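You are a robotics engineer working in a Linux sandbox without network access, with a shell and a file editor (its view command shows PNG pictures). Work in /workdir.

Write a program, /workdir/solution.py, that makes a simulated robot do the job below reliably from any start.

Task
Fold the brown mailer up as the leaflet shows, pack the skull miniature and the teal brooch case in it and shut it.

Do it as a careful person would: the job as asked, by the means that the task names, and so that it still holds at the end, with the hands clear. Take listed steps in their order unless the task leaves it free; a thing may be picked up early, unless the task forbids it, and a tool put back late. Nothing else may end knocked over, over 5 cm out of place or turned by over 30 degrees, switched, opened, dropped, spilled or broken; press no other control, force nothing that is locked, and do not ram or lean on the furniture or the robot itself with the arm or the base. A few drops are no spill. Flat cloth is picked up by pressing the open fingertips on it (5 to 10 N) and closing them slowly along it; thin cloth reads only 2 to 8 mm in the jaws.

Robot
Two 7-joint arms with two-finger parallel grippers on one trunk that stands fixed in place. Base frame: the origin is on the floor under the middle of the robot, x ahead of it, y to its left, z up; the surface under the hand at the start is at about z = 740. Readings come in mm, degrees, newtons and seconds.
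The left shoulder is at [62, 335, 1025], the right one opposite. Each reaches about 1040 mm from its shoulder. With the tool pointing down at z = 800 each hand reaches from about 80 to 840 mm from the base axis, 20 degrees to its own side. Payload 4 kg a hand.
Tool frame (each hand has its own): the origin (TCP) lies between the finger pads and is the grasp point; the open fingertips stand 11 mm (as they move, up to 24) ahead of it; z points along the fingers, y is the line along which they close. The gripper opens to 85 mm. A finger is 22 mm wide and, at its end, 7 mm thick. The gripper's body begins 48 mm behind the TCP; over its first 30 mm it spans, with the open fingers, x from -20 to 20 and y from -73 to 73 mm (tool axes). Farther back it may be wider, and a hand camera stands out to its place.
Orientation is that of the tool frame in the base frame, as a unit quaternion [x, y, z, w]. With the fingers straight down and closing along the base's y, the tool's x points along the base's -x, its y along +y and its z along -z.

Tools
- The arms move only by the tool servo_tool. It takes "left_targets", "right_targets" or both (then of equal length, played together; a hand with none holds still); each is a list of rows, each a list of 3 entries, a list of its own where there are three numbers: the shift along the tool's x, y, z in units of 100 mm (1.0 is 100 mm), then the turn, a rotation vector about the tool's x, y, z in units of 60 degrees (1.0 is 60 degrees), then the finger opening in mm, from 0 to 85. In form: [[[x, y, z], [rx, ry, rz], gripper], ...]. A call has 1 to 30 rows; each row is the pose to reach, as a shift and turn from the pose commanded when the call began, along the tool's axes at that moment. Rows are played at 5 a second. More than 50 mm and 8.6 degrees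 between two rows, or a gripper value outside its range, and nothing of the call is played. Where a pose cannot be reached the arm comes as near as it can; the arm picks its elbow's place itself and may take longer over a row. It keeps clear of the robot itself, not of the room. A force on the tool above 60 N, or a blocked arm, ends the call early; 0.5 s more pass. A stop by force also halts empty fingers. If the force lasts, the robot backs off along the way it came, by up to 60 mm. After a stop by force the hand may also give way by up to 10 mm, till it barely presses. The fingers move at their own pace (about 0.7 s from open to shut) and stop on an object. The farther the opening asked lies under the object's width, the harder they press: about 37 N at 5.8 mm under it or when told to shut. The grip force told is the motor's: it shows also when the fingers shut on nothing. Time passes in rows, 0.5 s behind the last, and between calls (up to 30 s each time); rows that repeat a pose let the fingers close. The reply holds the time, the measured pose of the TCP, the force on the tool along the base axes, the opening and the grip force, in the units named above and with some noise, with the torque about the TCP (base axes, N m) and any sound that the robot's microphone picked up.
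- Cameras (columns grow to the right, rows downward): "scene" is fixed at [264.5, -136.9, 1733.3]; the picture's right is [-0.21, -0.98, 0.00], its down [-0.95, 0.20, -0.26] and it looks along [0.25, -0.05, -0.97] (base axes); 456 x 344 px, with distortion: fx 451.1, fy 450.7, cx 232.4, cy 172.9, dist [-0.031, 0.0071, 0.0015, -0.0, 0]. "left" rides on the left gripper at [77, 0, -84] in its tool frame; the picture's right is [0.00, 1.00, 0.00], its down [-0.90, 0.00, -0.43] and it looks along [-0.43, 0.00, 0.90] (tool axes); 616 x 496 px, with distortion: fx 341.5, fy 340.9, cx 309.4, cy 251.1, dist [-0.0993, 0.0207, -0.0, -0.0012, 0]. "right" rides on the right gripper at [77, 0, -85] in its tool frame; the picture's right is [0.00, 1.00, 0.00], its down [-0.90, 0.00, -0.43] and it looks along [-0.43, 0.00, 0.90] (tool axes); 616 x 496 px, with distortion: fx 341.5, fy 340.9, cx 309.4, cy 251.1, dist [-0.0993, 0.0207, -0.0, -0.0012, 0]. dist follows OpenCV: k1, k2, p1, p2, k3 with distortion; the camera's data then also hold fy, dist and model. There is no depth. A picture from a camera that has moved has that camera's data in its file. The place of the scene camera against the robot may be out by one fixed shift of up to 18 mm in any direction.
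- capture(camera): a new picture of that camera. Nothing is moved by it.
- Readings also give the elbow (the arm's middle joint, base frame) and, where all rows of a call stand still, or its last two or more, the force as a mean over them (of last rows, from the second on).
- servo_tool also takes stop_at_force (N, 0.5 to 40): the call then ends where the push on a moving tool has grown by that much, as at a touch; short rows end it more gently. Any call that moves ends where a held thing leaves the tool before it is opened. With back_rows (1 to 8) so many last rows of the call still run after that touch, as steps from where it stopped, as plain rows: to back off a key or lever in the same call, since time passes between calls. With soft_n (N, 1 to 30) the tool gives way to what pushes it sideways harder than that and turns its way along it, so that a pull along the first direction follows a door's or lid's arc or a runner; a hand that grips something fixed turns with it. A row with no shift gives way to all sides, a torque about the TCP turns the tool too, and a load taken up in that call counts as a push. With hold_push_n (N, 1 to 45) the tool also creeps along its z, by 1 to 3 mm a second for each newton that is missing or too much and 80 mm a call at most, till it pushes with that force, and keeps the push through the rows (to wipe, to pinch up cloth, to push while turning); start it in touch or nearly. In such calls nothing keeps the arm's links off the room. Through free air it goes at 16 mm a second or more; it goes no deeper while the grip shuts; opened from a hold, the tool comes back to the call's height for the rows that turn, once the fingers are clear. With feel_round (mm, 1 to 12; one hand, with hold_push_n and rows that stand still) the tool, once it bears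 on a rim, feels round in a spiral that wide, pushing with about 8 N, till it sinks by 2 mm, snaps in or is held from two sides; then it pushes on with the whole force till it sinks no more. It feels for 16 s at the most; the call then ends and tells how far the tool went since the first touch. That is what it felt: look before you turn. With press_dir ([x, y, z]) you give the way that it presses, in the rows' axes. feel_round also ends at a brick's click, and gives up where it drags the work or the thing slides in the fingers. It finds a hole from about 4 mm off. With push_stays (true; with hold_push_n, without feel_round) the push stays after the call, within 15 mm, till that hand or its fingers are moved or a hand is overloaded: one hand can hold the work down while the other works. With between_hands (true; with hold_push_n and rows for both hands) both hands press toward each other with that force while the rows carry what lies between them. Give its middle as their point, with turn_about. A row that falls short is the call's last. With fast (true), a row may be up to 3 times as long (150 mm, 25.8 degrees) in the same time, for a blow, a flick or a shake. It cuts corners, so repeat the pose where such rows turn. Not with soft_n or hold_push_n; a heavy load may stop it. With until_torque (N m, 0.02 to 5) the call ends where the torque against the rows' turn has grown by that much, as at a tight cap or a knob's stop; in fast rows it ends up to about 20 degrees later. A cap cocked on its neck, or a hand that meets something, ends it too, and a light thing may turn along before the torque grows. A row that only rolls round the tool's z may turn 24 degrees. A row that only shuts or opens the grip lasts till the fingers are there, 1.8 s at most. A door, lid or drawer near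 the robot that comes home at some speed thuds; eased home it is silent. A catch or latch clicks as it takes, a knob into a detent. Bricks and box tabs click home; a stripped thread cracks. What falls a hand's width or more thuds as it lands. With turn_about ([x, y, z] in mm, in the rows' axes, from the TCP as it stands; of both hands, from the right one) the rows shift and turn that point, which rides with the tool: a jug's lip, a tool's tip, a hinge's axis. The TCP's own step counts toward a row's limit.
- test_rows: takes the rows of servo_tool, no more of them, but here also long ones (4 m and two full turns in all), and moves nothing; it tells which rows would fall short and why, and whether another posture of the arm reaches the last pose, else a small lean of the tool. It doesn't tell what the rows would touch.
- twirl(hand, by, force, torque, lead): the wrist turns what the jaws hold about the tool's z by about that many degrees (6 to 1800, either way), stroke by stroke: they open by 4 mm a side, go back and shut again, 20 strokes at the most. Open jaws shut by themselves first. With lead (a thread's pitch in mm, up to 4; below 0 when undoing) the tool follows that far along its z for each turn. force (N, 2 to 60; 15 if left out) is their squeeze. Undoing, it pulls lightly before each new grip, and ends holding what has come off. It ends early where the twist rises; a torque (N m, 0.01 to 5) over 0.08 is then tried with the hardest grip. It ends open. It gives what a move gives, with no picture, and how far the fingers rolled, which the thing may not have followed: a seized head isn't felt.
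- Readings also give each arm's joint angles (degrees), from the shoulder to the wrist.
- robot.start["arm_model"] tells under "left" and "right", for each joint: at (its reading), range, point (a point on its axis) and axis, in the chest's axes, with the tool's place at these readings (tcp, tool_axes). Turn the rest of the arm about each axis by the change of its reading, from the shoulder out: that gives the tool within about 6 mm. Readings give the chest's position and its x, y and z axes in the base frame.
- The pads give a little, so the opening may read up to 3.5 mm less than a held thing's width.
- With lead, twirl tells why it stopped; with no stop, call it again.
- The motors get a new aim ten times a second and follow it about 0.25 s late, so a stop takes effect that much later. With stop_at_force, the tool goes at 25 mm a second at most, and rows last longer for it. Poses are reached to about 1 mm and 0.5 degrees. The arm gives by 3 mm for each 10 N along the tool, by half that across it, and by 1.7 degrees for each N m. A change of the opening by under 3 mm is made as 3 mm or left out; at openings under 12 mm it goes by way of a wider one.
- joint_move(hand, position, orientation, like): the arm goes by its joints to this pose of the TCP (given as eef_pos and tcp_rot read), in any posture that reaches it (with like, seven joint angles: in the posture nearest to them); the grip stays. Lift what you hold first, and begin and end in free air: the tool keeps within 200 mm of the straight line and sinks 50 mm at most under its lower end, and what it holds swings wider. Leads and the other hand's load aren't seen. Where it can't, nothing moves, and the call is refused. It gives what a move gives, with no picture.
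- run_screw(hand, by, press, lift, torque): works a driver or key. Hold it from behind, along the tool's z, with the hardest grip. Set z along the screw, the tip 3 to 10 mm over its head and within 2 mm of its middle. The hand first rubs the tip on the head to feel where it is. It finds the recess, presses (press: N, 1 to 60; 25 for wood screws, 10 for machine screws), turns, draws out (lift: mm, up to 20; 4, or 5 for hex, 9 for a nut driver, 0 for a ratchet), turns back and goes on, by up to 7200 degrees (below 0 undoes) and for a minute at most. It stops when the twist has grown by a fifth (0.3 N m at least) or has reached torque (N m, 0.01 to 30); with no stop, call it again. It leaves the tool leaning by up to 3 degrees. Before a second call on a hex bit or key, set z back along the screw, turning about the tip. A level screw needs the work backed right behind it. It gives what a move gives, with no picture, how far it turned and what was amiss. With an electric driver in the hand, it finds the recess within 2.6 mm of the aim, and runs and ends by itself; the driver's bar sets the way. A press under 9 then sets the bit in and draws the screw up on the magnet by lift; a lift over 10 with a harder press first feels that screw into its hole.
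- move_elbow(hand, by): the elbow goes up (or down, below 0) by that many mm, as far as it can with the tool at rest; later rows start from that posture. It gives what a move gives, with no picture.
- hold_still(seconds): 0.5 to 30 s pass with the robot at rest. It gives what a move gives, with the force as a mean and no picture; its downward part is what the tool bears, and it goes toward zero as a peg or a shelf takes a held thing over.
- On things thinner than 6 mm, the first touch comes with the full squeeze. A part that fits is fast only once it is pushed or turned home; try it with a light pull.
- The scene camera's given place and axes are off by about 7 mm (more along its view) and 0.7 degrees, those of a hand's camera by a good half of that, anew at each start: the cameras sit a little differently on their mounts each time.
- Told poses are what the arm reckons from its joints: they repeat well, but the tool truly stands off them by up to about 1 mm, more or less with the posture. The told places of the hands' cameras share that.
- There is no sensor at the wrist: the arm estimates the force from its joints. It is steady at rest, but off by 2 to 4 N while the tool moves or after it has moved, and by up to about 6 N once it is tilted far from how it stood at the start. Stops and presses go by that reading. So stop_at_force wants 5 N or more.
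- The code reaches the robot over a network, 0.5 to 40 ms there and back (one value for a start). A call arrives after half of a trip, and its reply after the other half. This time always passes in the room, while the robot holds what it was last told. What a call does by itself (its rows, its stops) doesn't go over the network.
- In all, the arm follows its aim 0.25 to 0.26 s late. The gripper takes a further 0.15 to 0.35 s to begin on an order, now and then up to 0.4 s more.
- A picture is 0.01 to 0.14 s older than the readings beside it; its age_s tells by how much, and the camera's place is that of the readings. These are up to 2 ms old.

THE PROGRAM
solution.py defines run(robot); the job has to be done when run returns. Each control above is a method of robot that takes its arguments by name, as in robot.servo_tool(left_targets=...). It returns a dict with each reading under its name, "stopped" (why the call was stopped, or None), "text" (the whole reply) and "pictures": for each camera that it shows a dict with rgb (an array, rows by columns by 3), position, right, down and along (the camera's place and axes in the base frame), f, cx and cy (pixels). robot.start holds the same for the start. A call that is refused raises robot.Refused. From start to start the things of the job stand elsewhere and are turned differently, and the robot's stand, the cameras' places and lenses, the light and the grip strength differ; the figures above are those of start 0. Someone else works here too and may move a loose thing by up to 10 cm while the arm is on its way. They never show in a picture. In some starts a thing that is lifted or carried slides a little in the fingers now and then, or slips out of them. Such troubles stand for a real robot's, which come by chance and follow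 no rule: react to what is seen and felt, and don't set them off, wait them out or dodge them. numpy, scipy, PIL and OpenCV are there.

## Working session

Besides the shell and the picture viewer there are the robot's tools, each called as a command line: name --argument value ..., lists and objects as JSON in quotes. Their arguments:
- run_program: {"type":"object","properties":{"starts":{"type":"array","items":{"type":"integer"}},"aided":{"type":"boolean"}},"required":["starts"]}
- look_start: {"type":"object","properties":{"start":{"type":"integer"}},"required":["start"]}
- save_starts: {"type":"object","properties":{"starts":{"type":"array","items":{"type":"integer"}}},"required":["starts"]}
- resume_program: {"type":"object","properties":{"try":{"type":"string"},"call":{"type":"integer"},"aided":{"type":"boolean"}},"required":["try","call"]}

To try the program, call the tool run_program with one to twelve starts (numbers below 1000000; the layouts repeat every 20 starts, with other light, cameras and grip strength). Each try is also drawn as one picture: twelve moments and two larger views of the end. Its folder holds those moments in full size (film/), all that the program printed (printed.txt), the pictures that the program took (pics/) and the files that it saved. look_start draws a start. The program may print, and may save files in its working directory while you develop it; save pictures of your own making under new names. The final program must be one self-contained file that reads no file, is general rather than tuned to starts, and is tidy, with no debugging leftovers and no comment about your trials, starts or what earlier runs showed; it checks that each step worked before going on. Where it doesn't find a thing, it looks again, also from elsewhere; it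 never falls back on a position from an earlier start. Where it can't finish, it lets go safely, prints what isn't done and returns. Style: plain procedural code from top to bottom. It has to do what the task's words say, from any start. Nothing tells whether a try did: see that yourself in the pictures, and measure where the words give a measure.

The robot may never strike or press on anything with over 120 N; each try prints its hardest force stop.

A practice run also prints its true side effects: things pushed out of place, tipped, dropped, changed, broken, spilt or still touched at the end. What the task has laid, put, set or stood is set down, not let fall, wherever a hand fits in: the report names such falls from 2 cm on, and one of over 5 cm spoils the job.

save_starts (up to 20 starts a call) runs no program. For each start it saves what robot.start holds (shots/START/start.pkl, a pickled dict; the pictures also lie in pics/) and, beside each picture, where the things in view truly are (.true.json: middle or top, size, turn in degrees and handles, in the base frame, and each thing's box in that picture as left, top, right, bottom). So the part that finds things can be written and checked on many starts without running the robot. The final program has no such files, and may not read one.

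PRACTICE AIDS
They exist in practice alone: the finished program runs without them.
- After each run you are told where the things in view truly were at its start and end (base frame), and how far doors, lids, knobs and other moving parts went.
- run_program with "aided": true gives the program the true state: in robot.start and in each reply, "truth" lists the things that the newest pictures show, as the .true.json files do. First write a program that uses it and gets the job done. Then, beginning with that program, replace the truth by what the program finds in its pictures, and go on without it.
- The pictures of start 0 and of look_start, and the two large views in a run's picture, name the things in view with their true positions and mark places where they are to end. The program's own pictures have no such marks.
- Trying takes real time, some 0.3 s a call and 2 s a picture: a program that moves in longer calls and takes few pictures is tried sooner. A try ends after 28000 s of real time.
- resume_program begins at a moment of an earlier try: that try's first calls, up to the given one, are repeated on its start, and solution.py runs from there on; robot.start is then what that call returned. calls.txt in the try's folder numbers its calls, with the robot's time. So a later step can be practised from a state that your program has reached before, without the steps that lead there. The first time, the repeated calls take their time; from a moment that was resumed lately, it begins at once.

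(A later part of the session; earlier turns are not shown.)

run_program --starts '[41016,42114,43206,44301,45411,46513,47605,48712,49809,50907,51004,52110]' --aided false

```text
start 41016: the program ran to its end; ended at 637 s after 326 calls; force stops 0; side effects: none; picture: runs/079_start41016/film.png
truly, at the start (base frame, mm): brown mailer middle [546.0, -17.0, 741.0], turned -106.0 degrees; skull miniature middle [556.0, -278.0, 748.0], turned -129.0 degrees; brown mailer inside top [549.0, -18.0, 743.0], turned -106.0 degrees; teal brooch case middle [574.0, -388.0, 748.0], turned 111.0 degrees; brown mailer left front ear middle [497.0, 103.0, 741.0], turned to -0.0 degrees (shut 90.0, open 0.0); brown mailer left outer wall middle [576.0, 91.0, 741.0], turned to -0.0 degrees (shut 90.0, open 0.0); brown mailer left wall top middle [585.0, 122.0, 741.0], turned to -0.0 degrees (shut 90.0, open 0.0); brown mailer left inner wall middle [594.0, 152.0, 741.0], turned to -0.0 degrees (shut 90.0, open 0.0); brown mailer front wall middle [468.0, 5.0, 741.0], turned to 0.0 degrees (shut 90.0, open 0.0); brown mailer left back ear middle [650.0, 60.0, 741.0], turned to 0.0 degrees (shut 90.0, open 0.0); press platen middle [598.0, 255.0, 761.0], turned 0.0 degrees; leaflet middle [780.0, -429.0, 873.0], turned -90.0 degrees; brown mailer back wall middle [623.0, -39.0, 741.0], turned to -0.0 degrees (shut 90.0, open 0.0); brown mailer left lid wing middle [725.0, 29.0, 741.0], turned to 0.0 degrees (shut 90.0, open 0.0); brown mailer right inner wall middle [497.0, -187.0, 741.0], turned to -0.0 degrees (shut 90.0, open 0.0); brown mailer right front ear middle [442.0, -94.0, 741.0], turned to -0.0 degrees (shut 90.0, open 0.0)
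truly, at the end (base frame, mm): brown mailer middle [509.0, -28.0, 741.0], turned -92.0 degrees; brown mailer left wall top middle [512.0, 52.0, 799.0], turned to 92.9 degrees (shut 90.0, open 0.0); brown mailer right wall top middle [506.0, -108.0, 800.0], turned to 90.1 degrees (shut 90.0, open 0.0); brown mailer left lid wing middle [512.0, 41.0, 777.0], turned to 100.1 degrees (shut 90.0, open 0.0); brown mailer right lid wing middle [507.0, -95.0, 777.0], turned to 103.3 degrees (shut 90.0, open 0.0); brown mailer left outer wall middle [512.0, 56.0, 771.0], turned to 89.5 degrees (shut 90.0, open 0.0); brown mailer right outer wall middle [506.0, -111.0, 771.0], turned to 89.5 degrees (shut 90.0, open 0.0); brown mailer left inner wall middle [512.0, 49.0, 771.0], turned to 86.4 degrees (shut 90.0, open 0.0); brown mailer right inner wall middle [506.0, -104.0, 771.0], turned to 89.2 degrees (shut 90.0, open 0.0); brown mailer left front ear middle [483.0, 53.0, 769.0], turned to 89.4 degrees (shut 90.0, open 0.0); brown mailer lid middle [509.0, -28.0, 798.0], turned to 91.1 degrees (shut 90.0, open 0.0); brown mailer back wall middle [560.0, -30.0, 771.0], turned to 91.1 degrees (shut 90.0, open 0.0); brown mailer tuck flap middle [460.0, -26.0, 770.0], turned to 88.5 degrees (shut 90.0, open 0.0); brown mailer front wall middle [457.0, -26.0, 770.0], turned to 89.2 degrees (shut 90.0, open 0.0); press platen middle [598.0, 255.0, 761.0], turned 0.0 degrees; leaflet middle [780.0, -429.0, 873.0], turned -90.0 degrees
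truly, parts that move: brown mailer left front ear turns from 90 (shut) to 0 (open) degrees: -0 at the start, -64.1 to 172 on the way, 89.4 at the end; brown mailer left outer wall turns from 90 (shut) to 0 (open) degrees: -0 at the start, -0 to 90.3 on the way, 89.5 at the end; brown mailer left wall top turns from 90 (shut) to 0 (open) degrees: -0 at the start, -0 to 98.9 on the way, 92.9 at the end; brown mailer left inner wall turns from 90 (shut) to 0 (open) degrees: -0 at the start, -0 to 109.7 on the way, 86.4 at the end; brown mailer front wall turns from 90 (shut) to 0 (open) degrees: 0 at the start, 0 to 156.7 on the way, 89.2 at the end; brown mailer left back ear turns from 90 (shut) to 0 (open) degrees: 0 at the start, -78.8 to 162.3 on the way, 89.5 at the end; brown mailer back wall turns from 90 (shut) to 0 (open) degrees: -0 at the start, -0 to 164.9 on the way, 91.1 at the end; brown mailer left lid wing turns from 90 (shut) to 0 (open) degrees: 0 at the start, 0 to 172 on the way, 100.1 at the end
The mailer is folded, packed and shut.

start 42114: the program ran to its end; ended at 693 s after 357 calls; force stops 0; side effects: none; picture: runs/079_start42114/film.png
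truly, at the start (base frame, mm): brown mailer middle [579.0, -43.0, 741.0], turned -56.0 degrees; skull miniature middle [511.0, -284.0, 748.0], turned 176.0 degrees; brown mailer inside top [583.0, -41.0, 743.0], turned -56.0 degrees; teal brooch case middle [633.0, -298.0, 748.0], turned 124.0 degrees; brown mailer left wall top middle [498.0, 77.0, 741.0], turned to -0.0 degrees (shut 90.0, open 0.0); brown mailer left inner wall middle [481.0, 103.0, 741.0], turned to -0.0 degrees (shut 90.0, open 0.0); brown mailer left front ear middle [456.0, -3.0, 741.0], turned to -0.0 degrees (shut 90.0, open 0.0); brown mailer left outer wall middle [516.0, 50.0, 741.0], turned to -0.0 degrees (shut 90.0, open 0.0); brown mailer left back ear middle [588.0, 86.0, 741.0], turned to 0.0 degrees (shut 90.0, open 0.0); brown mailer front wall middle [513.0, -88.0, 741.0], turned to 0.0 degrees (shut 90.0, open 0.0); brown mailer right front ear middle [571.0, -172.0, 741.0], turned to -0.0 degrees (shut 90.0, open 0.0); brown mailer back wall middle [646.0, 2.0, 741.0], turned to -0.0 degrees (shut 90.0, open 0.0); brown mailer right inner wall middle [678.0, -189.0, 741.0], turned to -0.0 degrees (shut 90.0, open 0.0); brown mailer left lid wing middle [660.0, 123.0, 741.0], turned to 0.0 degrees (shut 90.0, open 0.0); leaflet middle [802.0, -425.0, 873.0], turned -90.0 degrees; brown mailer right wall top middle [660.0, -163.0, 741.0], turned to -0.0 degrees (shut 90.0, open 0.0)
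truly, at the end (base frame, mm): brown mailer middle [516.0, -30.0, 741.0], turned -91.0 degrees; brown mailer left wall top middle [518.0, 50.0, 799.0], turned to 90.6 degrees (shut 90.0, open 0.0); brown mailer right wall top middle [515.0, -110.0, 800.0], turned to 90.4 degrees (shut 90.0, open 0.0); brown mailer left lid wing middle [518.0, 39.0, 777.0], turned to 98.3 degrees (shut 90.0, open 0.0); brown mailer left outer wall middle [518.0, 53.0, 771.0], turned to 89.5 degrees (shut 90.0, open 0.0); brown mailer right lid wing middle [516.0, -97.0, 777.0], turned to 103.3 degrees (shut 90.0, open 0.0); brown mailer right outer wall middle [515.0, -114.0, 771.0], turned to 89.5 degrees (shut 90.0, open 0.0); brown mailer left inner wall middle [518.0, 46.0, 771.0], turned to 88.7 degrees (shut 90.0, open 0.0); brown mailer right inner wall middle [515.0, -107.0, 771.0], turned to 88.8 degrees (shut 90.0, open 0.0); brown mailer lid middle [517.0, -30.0, 797.0], turned to 91.2 degrees (shut 90.0, open 0.0); brown mailer back wall middle [567.0, -31.0, 771.0], turned to 91.2 degrees (shut 90.0, open 0.0); brown mailer tuck flap middle [467.0, -29.0, 770.0], turned to 88.4 degrees (shut 90.0, open 0.0); brown mailer front wall middle [464.0, -29.0, 770.0], turned to 89.2 degrees (shut 90.0, open 0.0); press platen middle [598.0, 255.0, 761.0], turned 0.0 degrees; leaflet middle [802.0, -425.0, 873.0], turned -90.0 degrees; yellow painting block middle [500.0, 440.0, 749.0], turned -90.0 degrees
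truly, parts that move: brown mailer left wall top turns from 90 (shut) to 0 (open) degrees: -0 at the start, -0 to 98.9 on the way, 90.6 at the end; brown mailer left inner wall turns from 90 (shut) to 0 (open) degrees: -0 at the start, -0 to 109.5 on the way, 88.7 at the end; brown mailer left front ear turns from 90 (shut) to 0 (open) degrees: -0 at the start, -64.2 to 172 on the way, 89.4 at the end; brown mailer left outer wall turns from 90 (shut) to 0 (open) degrees: -0 at the start, -0 to 90.2 on the way, 89.5 at the end; brown mailer left back ear turns from 90 (shut) to 0 (open) degrees: 0 at the start, -78.8 to 163.1 on the way, 89.5 at the end; brown mailer front wall turns from 90 (shut) to 0 (open) degrees: 0 at the start, 0 to 156.7 on the way, 89.2 at the end; brown mailer right front ear turns from 90 (shut) to 0 (open) degrees: -0 at the start, -54.2 to 169.9 on the way, 89.4 at the end; brown mailer back wall turns from 90 (shut) to 0 (open) degrees: -0 at the start, -0 to 164.8 on the way, 91.2 at the end
The mailer is folded, packed and shut.

start 43206: the program ran to its end; ended at 671 s after 335 calls; force stops 0; side effects: none; picture: runs/079_start43206/film.png
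truly, at the start (base frame, mm): brown mailer middle [514.0, -21.0, 741.0], turned -78.0 degrees; skull miniature middle [500.0, -289.0, 748.0], turned 171.0 degrees; brown mailer inside top [518.0, -20.0, 743.0], turned -78.0 degrees; teal brooch case middle [468.0, -408.0, 748.0], turned 24.0 degrees; leaflet middle [721.0, -416.0, 873.0], turned -96.0 degrees; brown mailer left front ear middle [415.0, 63.0, 741.0], turned to -0.0 degrees (shut 90.0, open 0.0); brown mailer front wall middle [435.0, -37.0, 741.0], turned to 0.0 degrees (shut 90.0, open 0.0); brown mailer left outer wall middle [491.0, 89.0, 741.0], turned to -0.0 degrees (shut 90.0, open 0.0); brown mailer left wall top middle [484.0, 121.0, 741.0], turned to -0.0 degrees (shut 90.0, open 0.0); brown mailer left inner wall middle [478.0, 152.0, 741.0], turned to -0.0 degrees (shut 90.0, open 0.0); brown mailer right front ear middle [457.0, -137.0, 741.0], turned to -0.0 degrees (shut 90.0, open 0.0); brown mailer right inner wall middle [549.0, -194.0, 741.0], turned to -0.0 degrees (shut 90.0, open 0.0); brown mailer left back ear middle [570.0, 95.0, 741.0], turned to 0.0 degrees (shut 90.0, open 0.0); brown mailer right outer wall middle [536.0, -131.0, 741.0], turned to -0.0 degrees (shut 90.0, open 0.0); brown mailer back wall middle [593.0, -5.0, 741.0], turned to -0.0 degrees (shut 90.0, open 0.0); brown mailer right wall top middle [543.0, -163.0, 741.0], turned to -0.0 degrees (shut 90.0, open 0.0)
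truly, at the end (base frame, mm): brown mailer right wall top middle [509.0, -106.0, 799.0], turned to 90.7 degrees (shut 90.0, open 0.0); brown mailer left wall top middle [515.0, 54.0, 799.0], turned to 92.4 degrees (shut 90.0, open 0.0); brown mailer right lid wing middle [511.0, -93.0, 777.0], turned to 103.3 degrees (shut 90.0, open 0.0); brown mailer left lid wing middle [516.0, 43.0, 776.0], turned to 98.5 degrees (shut 90.0, open 0.0); brown mailer right outer wall middle [509.0, -109.0, 771.0], turned to 89.5 degrees (shut 90.0, open 0.0); brown mailer left outer wall middle [515.0, 57.0, 771.0], turned to 89.5 degrees (shut 90.0, open 0.0); brown mailer right inner wall middle [510.0, -102.0, 771.0], turned to 88.6 degrees (shut 90.0, open 0.0); brown mailer left inner wall middle [515.0, 50.0, 771.0], turned to 86.8 degrees (shut 90.0, open 0.0); brown mailer lid middle [512.0, -26.0, 797.0], turned to 91.2 degrees (shut 90.0, open 0.0); brown mailer back wall middle [563.0, -28.0, 771.0], turned to 91.3 degrees (shut 90.0, open 0.0); brown mailer tuck flap middle [463.0, -24.0, 770.0], turned to 88.3 degrees (shut 90.0, open 0.0); brown mailer front wall middle [460.0, -24.0, 770.0], turned to 89.2 degrees (shut 90.0, open 0.0); press platen middle [598.0, 255.0, 761.0], turned 0.0 degrees; leaflet middle [721.0, -416.0, 873.0], turned -96.0 degrees; yellow painting block middle [500.0, 440.0, 749.0], turned -90.0 degrees
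truly, parts that move: brown mailer left front ear turns from 90 (shut) to 0 (open) degrees: -0 at the start, -67.8 to 172 on the way, 89.4 at the end; brown mailer front wall turns from 90 (shut) to 0 (open) degrees: 0 at the start, 0 to 157.9 on the way, 89.2 at the end; brown mailer left outer wall turns from 90 (shut) to 0 (open) degrees: -0 at the start, -0 to 90.3 on the way, 89.5 at the end; brown mailer left wall top turns from 90 (shut) to 0 (open) degrees: -0 at the start, -0 to 99.2 on the way, 92.4 at the end; brown mailer left inner wall turns from 90 (shut) to 0 (open) degrees: -0 at the start, -0 to 109.5 on the way, 86.8 at the end; brown mailer right front ear turns from 90 (shut) to 0 (open) degrees: -0 at the start, -56.8 to 172 on the way, 89.4 at the end; brown mailer right inner wall turns from 90 (shut) to 0 (open) degrees: -0 at the start, -0 to 109.9 on the way, 88.6 at the end; brown mailer left back ear turns from 90 (shut) to 0 (open) degrees: 0 at the start, -78.4 to 161.2 on the way, 89.5 at the end
The mailer is folded, packed and shut.

start 44301: the program ran to its end; ended at 650 s after 323 calls; force stops 0; side effects: none; picture: runs/079_start44301/film.png
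truly, at the start (base frame, mm): brown mailer middle [624.0, -6.0, 741.0], turned -90.0 degrees; skull miniature middle [575.0, -276.0, 748.0], turned 144.0 degrees; brown mailer inside top [628.0, -6.0, 743.0], turned -90.0 degrees; teal brooch case middle [537.0, -388.0, 748.0], turned -15.0 degrees; brown mailer left front ear middle [546.0, 97.0, 741.0], turned to -0.0 degrees (shut 90.0, open 0.0); brown mailer front wall middle [544.0, -6.0, 741.0], turned to 0.0 degrees (shut 90.0, open 0.0); brown mailer left outer wall middle [625.0, 106.0, 741.0], turned to -0.0 degrees (shut 90.0, open 0.0); brown mailer left wall top middle [626.0, 139.0, 741.0], turned to -0.0 degrees (shut 90.0, open 0.0); brown mailer left inner wall middle [626.0, 170.0, 741.0], turned to -0.0 degrees (shut 90.0, open 0.0); brown mailer right front ear middle [544.0, -108.0, 741.0], turned to -0.0 degrees (shut 90.0, open 0.0); brown mailer right inner wall middle [623.0, -183.0, 741.0], turned to -0.0 degrees (shut 90.0, open 0.0); brown mailer right wall top middle [623.0, -151.0, 741.0], turned to -0.0 degrees (shut 90.0, open 0.0); brown mailer left back ear middle [704.0, 95.0, 741.0], turned to 0.0 degrees (shut 90.0, open 0.0); press platen middle [598.0, 305.0, 761.0], turned 0.0 degrees; brown mailer right outer wall middle [623.0, -119.0, 741.0], turned to -0.0 degrees (shut 90.0, open 0.0); brown mailer back wall middle [705.0, -7.0, 741.0], turned to -0.0 degrees (shut 90.0, open 0.0)
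truly, at the end (base frame, mm): brown mailer middle [513.0, 12.0, 741.0], turned -91.0 degrees; brown mailer left wall top middle [514.0, 92.0, 799.0], turned to 93.6 degrees (shut 90.0, open 0.0); brown mailer right wall top middle [511.0, -68.0, 799.0], turned to 91.6 degrees (shut 90.0, open 0.0); brown mailer left lid wing middle [515.0, 81.0, 777.0], turned to 98.7 degrees (shut 90.0, open 0.0); brown mailer right lid wing middle [512.0, -55.0, 777.0], turned to 103.3 degrees (shut 90.0, open 0.0); brown mailer left outer wall middle [514.0, 96.0, 771.0], turned to 89.5 degrees (shut 90.0, open 0.0); brown mailer right outer wall middle [511.0, -71.0, 771.0], turned to 89.5 degrees (shut 90.0, open 0.0); brown mailer left inner wall middle [514.0, 89.0, 771.0], turned to 85.7 degrees (shut 90.0, open 0.0); brown mailer right inner wall middle [511.0, -64.0, 771.0], turned to 87.7 degrees (shut 90.0, open 0.0); brown mailer lid middle [513.0, 12.0, 798.0], turned to 90.9 degrees (shut 90.0, open 0.0); brown mailer back wall middle [563.0, 11.0, 771.0], turned to 91.2 degrees (shut 90.0, open 0.0); brown mailer tuck flap middle [464.0, 13.0, 770.0], turned to 88.6 degrees (shut 90.0, open 0.0); brown mailer front wall middle [461.0, 13.0, 770.0], turned to 89.2 degrees (shut 90.0, open 0.0); press platen middle [598.0, 305.0, 761.0], turned 0.0 degrees; leaflet middle [797.0, -357.0, 873.0], turned -91.0 degrees; yellow painting block middle [500.0, 490.0, 749.0], turned -90.0 degrees
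truly, parts that move: brown mailer left front ear turns from 90 (shut) to 0 (open) degrees: -0 at the start, -66.9 to 172 on the way, 89.4 at the end; brown mailer front wall turns from 90 (shut) to 0 (open) degrees: 0 at the start, 0 to 157.6 on the way, 89.2 at the end; brown mailer left outer wall turns from 90 (shut) to 0 (open) degrees: -0 at the start, -0 to 90.3 on the way, 89.5 at the end; brown mailer left wall top turns from 90 (shut) to 0 (open) degrees: -0 at the start, -0 to 99.3 on the way, 93.6 at the end; brown mailer left inner wall turns from 90 (shut) to 0 (open) degrees: -0 at the start, -0 to 109.8 on the way, 85.7 at the end; brown mailer right front ear turns from 90 (shut) to 0 (open) degrees: -0 at the start, -55.7 to 170.9 on the way, 89.4 at the end; brown mailer right inner wall turns from 90 (shut) to 0 (open) degrees: -0 at the start, -0 to 110 on the way, 87.7 at the end; brown mailer right wall top turns from 90 (shut) to 0 (open) degrees: -0 at the start, -0.5 to 99 on the way, 91.6 at the end
The mailer is folded, packed and shut.

start 45411: the program ran to its end; ended at 636 s after 325 calls; force stops 0; side effects: none; picture: runs/079_start45411/film.png
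truly, at the start (base frame, mm): brown mailer middle [534.0, 82.0, 741.0], turned -112.0 degrees; skull miniature middle [486.0, -250.0, 748.0], turned -107.0 degrees; brown mailer inside top [538.0, 81.0, 743.0], turned -112.0 degrees; teal brooch case middle [557.0, -138.0, 748.0], turned 98.0 degrees; brown mailer left front ear middle [499.0, 207.0, 741.0], turned to -0.0 degrees (shut 90.0, open 0.0); brown mailer left outer wall middle [576.0, 187.0, 741.0], turned to -0.0 degrees (shut 90.0, open 0.0); leaflet middle [781.0, -304.0, 873.0], turned -87.0 degrees; brown mailer left wall top middle [588.0, 217.0, 741.0], turned to -0.0 degrees (shut 90.0, open 0.0); brown mailer left inner wall middle [600.0, 246.0, 741.0], turned to -0.0 degrees (shut 90.0, open 0.0); brown mailer front wall middle [460.0, 112.0, 741.0], turned to 0.0 degrees (shut 90.0, open 0.0); press platen middle [598.0, 355.0, 761.0], turned 0.0 degrees; brown mailer left back ear middle [646.0, 148.0, 741.0], turned to 0.0 degrees (shut 90.0, open 0.0); brown mailer right inner wall middle [469.0, -82.0, 741.0], turned to -0.0 degrees (shut 90.0, open 0.0); brown mailer back wall middle [609.0, 52.0, 741.0], turned to -0.0 degrees (shut 90.0, open 0.0); brown mailer right lid wing middle [648.0, -64.0, 741.0], turned to 0.0 degrees (shut 90.0, open 0.0); brown mailer right front ear middle [423.0, 16.0, 741.0], turned to -0.0 degrees (shut 90.0, open 0.0)
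truly, at the end (base frame, mm): brown mailer left wall top middle [513.0, 145.0, 799.0], turned to 93.1 degrees (shut 90.0, open 0.0); brown mailer right wall top middle [510.0, -15.0, 800.0], turned to 90.0 degrees (shut 90.0, open 0.0); brown mailer left lid wing middle [514.0, 133.0, 777.0], turned to 99.0 degrees (shut 90.0, open 0.0); brown mailer left outer wall middle [513.0, 148.0, 771.0], turned to 89.5 degrees (shut 90.0, open 0.0); brown mailer right lid wing middle [512.0, -2.0, 777.0], turned to 103.3 degrees (shut 90.0, open 0.0); brown mailer right outer wall middle [510.0, -19.0, 771.0], turned to 89.5 degrees (shut 90.0, open 0.0); brown mailer left inner wall middle [513.0, 141.0, 771.0], turned to 86.2 degrees (shut 90.0, open 0.0); brown mailer right inner wall middle [510.0, -12.0, 771.0], turned to 89.3 degrees (shut 90.0, open 0.0); brown mailer lid middle [512.0, 65.0, 797.0], turned to 91.3 degrees (shut 90.0, open 0.0); brown mailer back wall middle [563.0, 64.0, 771.0], turned to 91.1 degrees (shut 90.0, open 0.0); brown mailer tuck flap middle [463.0, 66.0, 770.0], turned to 88.3 degrees (shut 90.0, open 0.0); brown mailer front wall middle [460.0, 66.0, 770.0], turned to 89.3 degrees (shut 90.0, open 0.0); press platen middle [598.0, 355.0, 761.0], turned 0.0 degrees; leaflet middle [781.0, -304.0, 873.0], turned -87.0 degrees; yellow painting block middle [500.0, 540.0, 749.0], turned -90.0 degrees
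truly, parts that move: brown mailer left front ear turns from 90 (shut) to 0 (open) degrees: -0 at the start, -67.7 to 171.2 on the way, 89.4 at the end; brown mailer left outer wall turns from 90 (shut) to 0 (open) degrees: -0 at the start, -0 to 90.4 on the way, 89.5 at the end; brown mailer left wall top turns from 90 (shut) to 0 (open) degrees: -0 at the start, -0 to 98.4 on the way, 93.1 at the end; brown mailer left inner wall turns from 90 (shut) to 0 (open) degrees: -0 at the start, -0 to 108.5 on the way, 86.2 at the end; brown mailer front wall turns from 90 (shut) to 0 (open) degrees: 0 at the start, 0 to 157.8 on the way, 89.3 at the end; brown mailer left back ear turns from 90 (shut) to 0 (open) degrees: 0 at the start, -77.6 to 161.6 on the way, 89.5 at the end; brown mailer right inner wall turns from 90 (shut) to 0 (open) degrees: -0 at the start, -0 to 110 on the way, 89.3 at the end; brown mailer back wall turns from 90 (shut) to 0 (open) degrees: -0 at the start, -0 to 163.4 on the way, 91.1 at the end
The mailer is folded, packed and shut.

start 46513: the program ran to its end; ended at 621 s after 306 calls; force stops 0; side effects: none; picture: runs/079_start46513/film.png
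truly, at the start (base frame, mm): brown mailer middle [561.0, 29.0, 741.0], turned -60.0 degrees; skull miniature middle [514.0, -322.0, 748.0], turned -105.0 degrees; brown mailer inside top [565.0, 31.0, 743.0], turned -60.0 degrees; teal brooch case middle [615.0, -260.0, 748.0], turned 86.0 degrees; brown mailer left wall top middle [488.0, 154.0, 741.0], turned to -0.0 degrees (shut 90.0, open 0.0); brown mailer left outer wall middle [504.0, 126.0, 741.0], turned to -0.0 degrees (shut 90.0, open 0.0); brown mailer left inner wall middle [472.0, 181.0, 741.0], turned to -0.0 degrees (shut 90.0, open 0.0); brown mailer left back ear middle [578.0, 157.0, 741.0], turned to 0.0 degrees (shut 90.0, open 0.0); brown mailer right front ear middle [545.0, -99.0, 741.0], turned to -0.0 degrees (shut 90.0, open 0.0); brown mailer left front ear middle [441.0, 77.0, 741.0], turned to -0.0 degrees (shut 90.0, open 0.0); brown mailer left lid wing middle [652.0, 190.0, 741.0], turned to 0.0 degrees (shut 90.0, open 0.0); brown mailer back wall middle [631.0, 70.0, 741.0], turned to -0.0 degrees (shut 90.0, open 0.0); brown mailer right inner wall middle [651.0, -123.0, 741.0], turned to -0.0 degrees (shut 90.0, open 0.0); brown mailer right wall top middle [635.0, -96.0, 741.0], turned to -0.0 degrees (shut 90.0, open 0.0); brown mailer front wall middle [492.0, -12.0, 741.0], turned to 0.0 degrees (shut 90.0, open 0.0); brown mailer right outer wall middle [618.0, -68.0, 741.0], turned to -0.0 degrees (shut 90.0, open 0.0)
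truly, at the end (base frame, mm): brown mailer middle [511.0, 66.0, 741.0], turned -91.0 degrees; brown mailer right wall top middle [511.0, -14.0, 800.0], turned to 89.6 degrees (shut 90.0, open 0.0); brown mailer left wall top middle [512.0, 147.0, 799.0], turned to 93.4 degrees (shut 90.0, open 0.0); brown mailer left lid wing middle [513.0, 135.0, 777.0], turned to 98.8 degrees (shut 90.0, open 0.0); brown mailer right lid wing middle [512.0, -1.0, 777.0], turned to 103.3 degrees (shut 90.0, open 0.0); brown mailer right outer wall middle [511.0, -17.0, 771.0], turned to 89.5 degrees (shut 90.0, open 0.0); brown mailer left outer wall middle [512.0, 150.0, 771.0], turned to 89.5 degrees (shut 90.0, open 0.0); brown mailer right inner wall middle [511.0, -10.0, 771.0], turned to 89.7 degrees (shut 90.0, open 0.0); brown mailer left inner wall middle [512.0, 143.0, 771.0], turned to 85.9 degrees (shut 90.0, open 0.0); brown mailer lid middle [512.0, 66.0, 798.0], turned to 90.9 degrees (shut 90.0, open 0.0); brown mailer back wall middle [562.0, 66.0, 771.0], turned to 91.2 degrees (shut 90.0, open 0.0); brown mailer tuck flap middle [463.0, 67.0, 770.0], turned to 88.7 degrees (shut 90.0, open 0.0); brown mailer front wall middle [460.0, 67.0, 770.0], turned to 89.2 degrees (shut 90.0, open 0.0); press platen middle [598.0, 355.0, 761.0], turned 0.0 degrees; leaflet middle [802.0, -325.0, 873.0], turned -90.0 degrees; yellow painting block middle [500.0, 540.0, 749.0], turned -90.0 degrees
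truly, parts that move: brown mailer left wall top turns from 90 (shut) to 0 (open) degrees: -0 at the start, -0 to 98.9 on the way, 93.4 at the end; brown mailer left outer wall turns from 90 (shut) to 0 (open) degrees: -0 at the start, -0 to 90.2 on the way, 89.5 at the end; brown mailer left inner wall turns from 90 (shut) to 0 (open) degrees: -0 at the start, -0 to 106.3 on the way, 85.9 at the end; brown mailer left back ear turns from 90 (shut) to 0 (open) degrees: 0 at the start, -78.8 to 164 on the way, 89.5 at the end; brown mailer right front ear turns from 90 (shut) to 0 (open) degrees: -0 at the start, -55.6 to 172 on the way, 89.4 at the end; brown mailer left front ear turns from 90 (shut) to 0 (open) degrees: -0 at the start, -66.8 to 171.9 on the way, 89.4 at the end; brown mailer left lid wing turns from 90 (shut) to 0 (open) degrees: 0 at the start, 0 to 172 on the way, 98.8 at the end; brown mailer back wall turns from 90 (shut) to 0 (open) degrees: -0 at the start, -0 to 164.4 on the way, 91.2 at the end
The mailer is folded, packed and shut.

start 47605: the program ran to its end; ended at 677 s after 355 calls; force stops 0; side effects: none; picture: runs/079_start47605/film.png
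truly, at the start (base frame, mm): brown mailer middle [527.0, 42.0, 741.0], turned -57.0 degrees; skull miniature middle [568.0, -224.0, 748.0], turned -106.0 degrees; brown mailer inside top [531.0, 45.0, 743.0], turned -57.0 degrees; teal brooch case middle [479.0, -192.0, 748.0], turned 63.0 degrees; brown mailer left back ear middle [538.0, 171.0, 741.0], turned to 0.0 degrees (shut 90.0, open 0.0); brown mailer left outer wall middle [466.0, 137.0, 741.0], turned to -0.0 degrees (shut 90.0, open 0.0); brown mailer left wall top middle [448.0, 164.0, 741.0], turned to -0.0 degrees (shut 90.0, open 0.0); brown mailer left inner wall middle [431.0, 190.0, 741.0], turned to -0.0 degrees (shut 90.0, open 0.0); brown mailer back wall middle [595.0, 87.0, 741.0], turned to -0.0 degrees (shut 90.0, open 0.0); brown mailer left lid wing middle [610.0, 208.0, 741.0], turned to 0.0 degrees (shut 90.0, open 0.0); brown mailer left front ear middle [405.0, 85.0, 741.0], turned to -0.0 degrees (shut 90.0, open 0.0); brown mailer lid middle [661.0, 130.0, 741.0], turned to -0.0 degrees (shut 90.0, open 0.0); brown mailer front wall middle [460.0, -1.0, 741.0], turned to 0.0 degrees (shut 90.0, open 0.0); press platen middle [598.0, 355.0, 761.0], turned 0.0 degrees; brown mailer right back ear middle [650.0, 0.0, 741.0], turned to 0.0 degrees (shut 90.0, open 0.0); brown mailer tuck flap middle [724.0, 171.0, 741.0], turned to -0.0 degrees (shut 90.0, open 0.0)
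truly, at the end (base frame, mm): brown mailer left wall top middle [515.0, 148.0, 799.0], turned to 93.9 degrees (shut 90.0, open 0.0); brown mailer right wall top middle [508.0, -12.0, 800.0], turned to 90.4 degrees (shut 90.0, open 0.0); brown mailer left lid wing middle [515.0, 137.0, 777.0], turned to 98.7 degrees (shut 90.0, open 0.0); brown mailer right lid wing middle [510.0, 1.0, 777.0], turned to 103.3 degrees (shut 90.0, open 0.0); brown mailer left outer wall middle [515.0, 151.0, 771.0], turned to 89.5 degrees (shut 90.0, open 0.0); brown mailer right outer wall middle [508.0, -16.0, 771.0], turned to 89.5 degrees (shut 90.0, open 0.0); brown mailer right inner wall middle [508.0, -9.0, 771.0], turned to 88.9 degrees (shut 90.0, open 0.0); brown mailer left inner wall middle [515.0, 144.0, 771.0], turned to 85.4 degrees (shut 90.0, open 0.0); brown mailer left front ear middle [485.0, 149.0, 769.0], turned to 89.4 degrees (shut 90.0, open 0.0); brown mailer lid middle [512.0, 68.0, 797.0], turned to 91.3 degrees (shut 90.0, open 0.0); brown mailer back wall middle [562.0, 66.0, 771.0], turned to 91.2 degrees (shut 90.0, open 0.0); brown mailer tuck flap middle [463.0, 70.0, 770.0], turned to 88.3 degrees (shut 90.0, open 0.0); brown mailer front wall middle [460.0, 70.0, 770.0], turned to 89.2 degrees (shut 90.0, open 0.0); press platen middle [598.0, 355.0, 761.0], turned 0.0 degrees; leaflet middle [759.0, -313.0, 873.0], turned -99.0 degrees; yellow painting block middle [500.0, 540.0, 749.0], turned -90.0 degrees
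truly, parts that move: brown mailer left back ear turns from 90 (shut) to 0 (open) degrees: 0 at the start, -77.9 to 161.8 on the way, 89.5 at the end; brown mailer left outer wall turns from 90 (shut) to 0 (open) degrees: -0 at the start, -0.1 to 90.3 on the way, 89.5 at the end; brown mailer left wall top turns from 90 (shut) to 0 (open) degrees: -0 at the start, -0 to 99.2 on the way, 93.9 at the end; brown mailer left inner wall turns from 90 (shut) to 0 (open) degrees: -0 at the start, -0 to 108.4 on the way, 85.4 at the end; brown mailer back wall turns from 90 (shut) to 0 (open) degrees: -0 at the start, -0 to 163.5 on the way, 91.2 at the end; brown mailer left lid wing turns from 90 (shut) to 0 (open) degrees: 0 at the start, 0 to 172 on the way, 98.7 at the end; brown mailer left front ear turns from 90 (shut) to 0 (open) degrees: -0 at the start, -68.6 to 172 on the way, 89.4 at the end; brown mailer lid turns from 90 (shut) to 0 (open) degrees: -0 at the start, -1.5 to 91.3 on the way, 91.3 at the end
The mailer is folded, packed and shut.

start 48712: the program ran to its end; ended at 682 s after 343 calls; force stops 0; side effects: none; picture: runs/079_start48712/film.png
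truly, at the start (base frame, mm): brown mailer middle [593.0, 97.0, 741.0], turned 153.0 degrees; skull miniature middle [555.0, -234.0, 748.0], turned -17.0 degrees; brown mailer inside top [592.0, 93.0, 743.0], turned 153.0 degrees; teal brooch case middle [462.0, -343.0, 748.0], turned -7.0 degrees; brown mailer right front ear middle [538.0, 214.0, 741.0], turned to -0.0 degrees (shut 90.0, open 0.0); brown mailer right wall top middle [464.0, 163.0, 741.0], turned to -0.0 degrees (shut 90.0, open 0.0); brown mailer right outer wall middle [493.0, 148.0, 741.0], turned to -0.0 degrees (shut 90.0, open 0.0); brown mailer right inner wall middle [436.0, 177.0, 741.0], turned to -0.0 degrees (shut 90.0, open 0.0); brown mailer front wall middle [630.0, 168.0, 741.0], turned to 0.0 degrees (shut 90.0, open 0.0); brown mailer right back ear middle [466.0, 73.0, 741.0], turned to 0.0 degrees (shut 90.0, open 0.0); press platen middle [598.0, 355.0, 761.0], turned 0.0 degrees; leaflet middle [778.0, -293.0, 873.0], turned -88.0 degrees; brown mailer back wall middle [557.0, 25.0, 741.0], turned to -0.0 degrees (shut 90.0, open 0.0); brown mailer tuck flap middle [487.0, -112.0, 741.0], turned to -0.0 degrees (shut 90.0, open 0.0); brown mailer right lid wing middle [438.0, -3.0, 741.0], turned to 0.0 degrees (shut 90.0, open 0.0); brown mailer left front ear middle [721.0, 121.0, 741.0], turned to -0.0 degrees (shut 90.0, open 0.0)
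truly, at the end (base frame, mm): brown mailer middle [512.0, 67.0, 741.0], turned -93.0 degrees; brown mailer right wall top middle [509.0, -13.0, 799.0], turned to 90.7 degrees (shut 90.0, open 0.0); brown mailer left wall top middle [516.0, 147.0, 799.0], turned to 94.3 degrees (shut 90.0, open 0.0); brown mailer left lid wing middle [517.0, 136.0, 776.0], turned to 98.9 degrees (shut 90.0, open 0.0); brown mailer right lid wing middle [510.0, 0.0, 777.0], turned to 103.3 degrees (shut 90.0, open 0.0); brown mailer right outer wall middle [508.0, -16.0, 771.0], turned to 89.5 degrees (shut 90.0, open 0.0); brown mailer left outer wall middle [516.0, 151.0, 771.0], turned to 89.5 degrees (shut 90.0, open 0.0); brown mailer right inner wall middle [509.0, -9.0, 771.0], turned to 88.6 degrees (shut 90.0, open 0.0); brown mailer left inner wall middle [516.0, 143.0, 771.0], turned to 85.0 degrees (shut 90.0, open 0.0); brown mailer left front ear middle [487.0, 149.0, 769.0], turned to 89.4 degrees (shut 90.0, open 0.0); brown mailer lid middle [513.0, 67.0, 797.0], turned to 91.5 degrees (shut 90.0, open 0.0); brown mailer back wall middle [563.0, 65.0, 771.0], turned to 91.2 degrees (shut 90.0, open 0.0); brown mailer tuck flap middle [464.0, 69.0, 769.0], turned to 88.1 degrees (shut 90.0, open 0.0); brown mailer front wall middle [461.0, 70.0, 770.0], turned to 89.2 degrees (shut 90.0, open 0.0); press platen middle [598.0, 355.0, 761.0], turned 0.0 degrees; leaflet middle [778.0, -293.0, 873.0], turned -88.0 degrees
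truly, parts that move: brown mailer right front ear turns from 90 (shut) to 0 (open) degrees: -0 at the start, -59.8 to 172 on the way, 89.4 at the end; brown mailer right wall top turns from 90 (shut) to 0 (open) degrees: -0 at the start, -0.6 to 99.1 on the way, 90.7 at the end; brown mailer right outer wall turns from 90 (shut) to 0 (open) degrees: -0 at the start, -0.1 to 90.4 on the way, 89.5 at the end; brown mailer right inner wall turns from 90 (shut) to 0 (open) degrees: -0 at the start, -0 to 109.6 on the way, 88.6 at the end; brown mailer front wall turns from 90 (shut) to 0 (open) degrees: 0 at the start, 0 to 158.8 on the way, 89.2 at the end; brown mailer right back ear turns from 90 (shut) to 0 (open) degrees: 0 at the start, -78.8 to 164.4 on the way, 89.4 at the end; brown mailer back wall turns from 90 (shut) to 0 (open) degrees: -0 at the start, -0 to 164.4 on the way, 91.2 at the end; brown mailer tuck flap turns from 90 (shut) to 0 (open) degrees: -0 at the start, -0 to 115.8 on the way, 88.1 at the end
The mailer is folded, packed and shut.

start 49809: the program ran to its end; ended at 623 s after 321 calls; force stops 0; side effects: none; picture: runs/079_start49809/film.png
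truly, at the start (base frame, mm): brown mailer middle [534.0, 51.0, 741.0], turned -64.0 degrees; skull miniature middle [509.0, -217.0, 748.0], turned -139.0 degrees; brown mailer inside top [538.0, 53.0, 743.0], turned -64.0 degrees; teal brooch case middle [616.0, -231.0, 748.0], turned 44.0 degrees; brown mailer left wall top middle [471.0, 181.0, 741.0], turned to -0.0 degrees (shut 90.0, open 0.0); brown mailer left front ear middle [418.0, 109.0, 741.0], turned to -0.0 degrees (shut 90.0, open 0.0); brown mailer left outer wall middle [485.0, 152.0, 741.0], turned to -0.0 degrees (shut 90.0, open 0.0); brown mailer left inner wall middle [457.0, 210.0, 741.0], turned to -0.0 degrees (shut 90.0, open 0.0); brown mailer right front ear middle [508.0, -76.0, 741.0], turned to -0.0 degrees (shut 90.0, open 0.0); brown mailer left back ear middle [561.0, 178.0, 741.0], turned to 0.0 degrees (shut 90.0, open 0.0); brown mailer right inner wall middle [611.0, -108.0, 741.0], turned to -0.0 degrees (shut 90.0, open 0.0); brown mailer front wall middle [462.0, 16.0, 741.0], turned to 0.0 degrees (shut 90.0, open 0.0); leaflet middle [771.0, -282.0, 873.0], turned -92.0 degrees; brown mailer right wall top middle [597.0, -79.0, 741.0], turned to -0.0 degrees (shut 90.0, open 0.0); brown mailer right outer wall middle [583.0, -50.0, 741.0], turned to -0.0 degrees (shut 90.0, open 0.0); brown mailer back wall middle [607.0, 86.0, 741.0], turned to -0.0 degrees (shut 90.0, open 0.0)
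truly, at the end (base frame, mm): brown mailer middle [507.0, 84.0, 741.0], turned -91.0 degrees; brown mailer left wall top middle [508.0, 164.0, 799.0], turned to 92.7 degrees (shut 90.0, open 0.0); brown mailer right wall top middle [506.0, 4.0, 800.0], turned to 89.2 degrees (shut 90.0, open 0.0); brown mailer left lid wing middle [508.0, 153.0, 777.0], turned to 98.6 degrees (shut 90.0, open 0.0); brown mailer right lid wing middle [507.0, 17.0, 778.0], turned to 103.3 degrees (shut 90.0, open 0.0); brown mailer left outer wall middle [508.0, 168.0, 771.0], turned to 89.5 degrees (shut 90.0, open 0.0); brown mailer right outer wall middle [506.0, 1.0, 771.0], turned to 89.5 degrees (shut 90.0, open 0.0); brown mailer left inner wall middle [508.0, 161.0, 771.0], turned to 86.6 degrees (shut 90.0, open 0.0); brown mailer right inner wall middle [506.0, 8.0, 771.0], turned to 90.0 degrees (shut 90.0, open 0.0); brown mailer lid middle [507.0, 84.0, 798.0], turned to 90.5 degrees (shut 90.0, open 0.0); brown mailer back wall middle [558.0, 83.0, 771.0], turned to 91.2 degrees (shut 90.0, open 0.0); brown mailer tuck flap middle [458.0, 85.0, 771.0], turned to 89.1 degrees (shut 90.0, open 0.0); brown mailer front wall middle [455.0, 85.0, 770.0], turned to 89.2 degrees (shut 90.0, open 0.0); press platen middle [598.0, 405.0, 761.0], turned 0.0 degrees; leaflet middle [771.0, -282.0, 873.0], turned -92.0 degrees; yellow painting block middle [500.0, 590.0, 749.0], turned -90.0 degrees
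truly, parts that move: brown mailer left wall top turns from 90 (shut) to 0 (open) degrees: -0 at the start, -0 to 99.2 on the way, 92.7 at the end; brown mailer left front ear turns from 90 (shut) to 0 (open) degrees: -0 at the start, -65.2 to 172 on the way, 89.4 at the end; brown mailer left outer wall turns from 90 (shut) to 0 (open) degrees: -0 at the start, -0 to 90.4 on the way, 89.5 at the end; brown mailer left inner wall turns from 90 (shut) to 0 (open) degrees: -0 at the start, -0 to 108.9 on the way, 86.6 at the end; brown mailer right front ear turns from 90 (shut) to 0 (open) degrees: -0 at the start, -55.4 to 172 on the way, 89.4 at the end; brown mailer left back ear turns from 90 (shut) to 0 (open) degrees: 0 at the start, -78.8 to 163.6 on the way, 89.5 at the end; brown mailer right inner wall turns from 90 (shut) to 0 (open) degrees: -0 at the start, -0 to 109.6 on the way, 90 at the end; brown mailer front wall turns from 90 (shut) to 0 (open) degrees: 0 at the start, 0 to 157 on the way, 89.2 at the end
The mailer is folded, packed and shut.

start 50907: the program ran to its end; ended at 668 s after 330 calls; force stops 0; side effects: none; picture: runs/079_start50907/film.png
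truly, at the start (base frame, mm): brown mailer middle [597.0, 99.0, 741.0], turned -94.0 degrees; skull miniature middle [571.0, -261.0, 748.0], turned 143.0 degrees; brown mailer inside top [601.0, 99.0, 743.0], turned -94.0 degrees; teal brooch case middle [553.0, -165.0, 748.0], turned 123.0 degrees; brown mailer front wall middle [517.0, 105.0, 741.0], turned to 0.0 degrees (shut 90.0, open 0.0); brown mailer left front ear middle [525.0, 207.0, 741.0], turned to -0.0 degrees (shut 90.0, open 0.0); brown mailer left outer wall middle [604.0, 212.0, 741.0], turned to -0.0 degrees (shut 90.0, open 0.0); brown mailer left wall top middle [607.0, 244.0, 741.0], turned to -0.0 degrees (shut 90.0, open 0.0); brown mailer right front ear middle [511.0, 3.0, 741.0], turned to -0.0 degrees (shut 90.0, open 0.0); brown mailer left inner wall middle [609.0, 275.0, 741.0], turned to -0.0 degrees (shut 90.0, open 0.0); brown mailer back wall middle [677.0, 94.0, 741.0], turned to -0.0 degrees (shut 90.0, open 0.0); brown mailer left back ear middle [683.0, 196.0, 741.0], turned to 0.0 degrees (shut 90.0, open 0.0); brown mailer right outer wall middle [589.0, -13.0, 741.0], turned to -0.0 degrees (shut 90.0, open 0.0); brown mailer right wall top middle [587.0, -45.0, 741.0], turned to -0.0 degrees (shut 90.0, open 0.0); brown mailer right back ear middle [668.0, -8.0, 741.0], turned to 0.0 degrees (shut 90.0, open 0.0); brown mailer right inner wall middle [585.0, -77.0, 741.0], turned to -0.0 degrees (shut 90.0, open 0.0)
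truly, at the end (base frame, mm): brown mailer right wall top middle [508.0, 5.0, 800.0], turned to 89.9 degrees (shut 90.0, open 0.0); brown mailer left wall top middle [512.0, 165.0, 799.0], turned to 93.7 degrees (shut 90.0, open 0.0); brown mailer left lid wing middle [512.0, 153.0, 777.0], turned to 99.2 degrees (shut 90.0, open 0.0); brown mailer right lid wing middle [509.0, 18.0, 777.0], turned to 103.3 degrees (shut 90.0, open 0.0); brown mailer left outer wall middle [512.0, 168.0, 771.0], turned to 89.5 degrees (shut 90.0, open 0.0); brown mailer right outer wall middle [508.0, 1.0, 771.0], turned to 89.5 degrees (shut 90.0, open 0.0); brown mailer right inner wall middle [508.0, 8.0, 771.0], turned to 89.4 degrees (shut 90.0, open 0.0); brown mailer left inner wall middle [512.0, 161.0, 771.0], turned to 85.6 degrees (shut 90.0, open 0.0); brown mailer left front ear middle [482.0, 166.0, 769.0], turned to 89.4 degrees (shut 90.0, open 0.0); brown mailer lid middle [510.0, 85.0, 798.0], turned to 91.0 degrees (shut 90.0, open 0.0); brown mailer back wall middle [561.0, 84.0, 771.0], turned to 91.1 degrees (shut 90.0, open 0.0); brown mailer tuck flap middle [461.0, 86.0, 770.0], turned to 88.6 degrees (shut 90.0, open 0.0); brown mailer front wall middle [458.0, 86.0, 770.0], turned to 89.3 degrees (shut 90.0, open 0.0); press platen middle [598.0, 405.0, 761.0], turned 0.0 degrees; leaflet middle [769.0, -257.0, 873.0], turned -97.0 degrees; yellow painting block middle [500.0, 590.0, 749.0], turned -90.0 degrees
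truly, parts that move: brown mailer front wall turns from 90 (shut) to 0 (open) degrees: 0 at the start, 0 to 161 on the way, 89.3 at the end; brown mailer left front ear turns from 90 (shut) to 0 (open) degrees: -0 at the start, -77.7 to 172 on the way, 89.4 at the end; brown mailer left outer wall turns from 90 (shut) to 0 (open) degrees: -0 at the start, -0 to 90.3 on the way, 89.5 at the end; brown mailer left wall top turns from 90 (shut) to 0 (open) degrees: -0 at the start, -0 to 99.2 on the way, 93.7 at the end; brown mailer right front ear turns from 90 (shut) to 0 (open) degrees: -0 at the start, -68.3 to 172 on the way, 89.4 at the end; brown mailer left inner wall turns from 90 (shut) to 0 (open) degrees: -0 at the start, -0 to 102 on the way, 85.6 at the end; brown mailer back wall turns from 90 (shut) to 0 (open) degrees: -0 at the start, -0 to 164.8 on the way, 91.1 at the end; brown mailer left back ear turns from 90 (shut) to 0 (open) degrees: 0 at the start, -78.8 to 160 on the way, 89.5 at the end
The mailer is folded, packed and shut.

start 51004: the program ran to its end; ended at 690 s after 348 calls; force stops 0; side effects: none; picture: runs/079_start51004/film.png
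truly, at the start (base frame, mm): brown mailer middle [514.0, 47.0, 741.0], turned -98.0 degrees; skull miniature middle [503.0, -239.0, 748.0], turned 139.0 degrees; brown mailer inside top [518.0, 47.0, 743.0], turned -98.0 degrees; teal brooch case middle [616.0, -188.0, 748.0], turned -43.0 degrees; brown mailer right inner wall middle [490.0, -128.0, 741.0], turned to -0.0 degrees (shut 90.0, open 0.0); brown mailer right wall top middle [494.0, -96.0, 741.0], turned to -0.0 degrees (shut 90.0, open 0.0); brown mailer left front ear middle [450.0, 159.0, 741.0], turned to -0.0 degrees (shut 90.0, open 0.0); brown mailer front wall middle [435.0, 58.0, 741.0], turned to 0.0 degrees (shut 90.0, open 0.0); brown mailer left outer wall middle [529.0, 159.0, 741.0], turned to -0.0 degrees (shut 90.0, open 0.0); brown mailer right outer wall middle [499.0, -64.0, 741.0], turned to -0.0 degrees (shut 90.0, open 0.0); brown mailer left wall top middle [534.0, 191.0, 741.0], turned to -0.0 degrees (shut 90.0, open 0.0); brown mailer left inner wall middle [538.0, 222.0, 741.0], turned to -0.0 degrees (shut 90.0, open 0.0); brown mailer right back ear middle [578.0, -65.0, 741.0], turned to 0.0 degrees (shut 90.0, open 0.0); brown mailer right front ear middle [422.0, -44.0, 741.0], turned to -0.0 degrees (shut 90.0, open 0.0); leaflet middle [788.0, -297.0, 873.0], turned -90.0 degrees; brown mailer left back ear middle [606.0, 138.0, 741.0], turned to 0.0 degrees (shut 90.0, open 0.0)
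truly, at the end (base frame, mm): brown mailer left wall top middle [516.0, 151.0, 799.0], turned to 90.7 degrees (shut 90.0, open 0.0); brown mailer right wall top middle [509.0, -9.0, 799.0], turned to 93.3 degrees (shut 90.0, open 0.0); brown mailer left lid wing middle [516.0, 140.0, 777.0], turned to 99.8 degrees (shut 90.0, open 0.0); brown mailer right lid wing middle [510.0, 4.0, 777.0], turned to 103.3 degrees (shut 90.0, open 0.0); brown mailer left outer wall middle [516.0, 155.0, 771.0], turned to 89.5 degrees (shut 90.0, open 0.0); brown mailer right outer wall middle [508.0, -12.0, 771.0], turned to 89.5 degrees (shut 90.0, open 0.0); brown mailer left inner wall middle [516.0, 148.0, 771.0], turned to 88.6 degrees (shut 90.0, open 0.0); brown mailer right inner wall middle [509.0, -5.0, 771.0], turned to 86.0 degrees (shut 90.0, open 0.0); brown mailer lid middle [513.0, 71.0, 798.0], turned to 90.9 degrees (shut 90.0, open 0.0); brown mailer back wall middle [563.0, 69.0, 771.0], turned to 91.3 degrees (shut 90.0, open 0.0); brown mailer tuck flap middle [464.0, 74.0, 770.0], turned to 88.6 degrees (shut 90.0, open 0.0); brown mailer front wall middle [461.0, 74.0, 770.0], turned to 89.1 degrees (shut 90.0, open 0.0); press platen middle [598.0, 355.0, 761.0], turned 0.0 degrees; leaflet middle [788.0, -297.0, 873.0], turned -90.0 degrees; yellow painting block middle [500.0, 540.0, 749.0], turned -90.0 degrees
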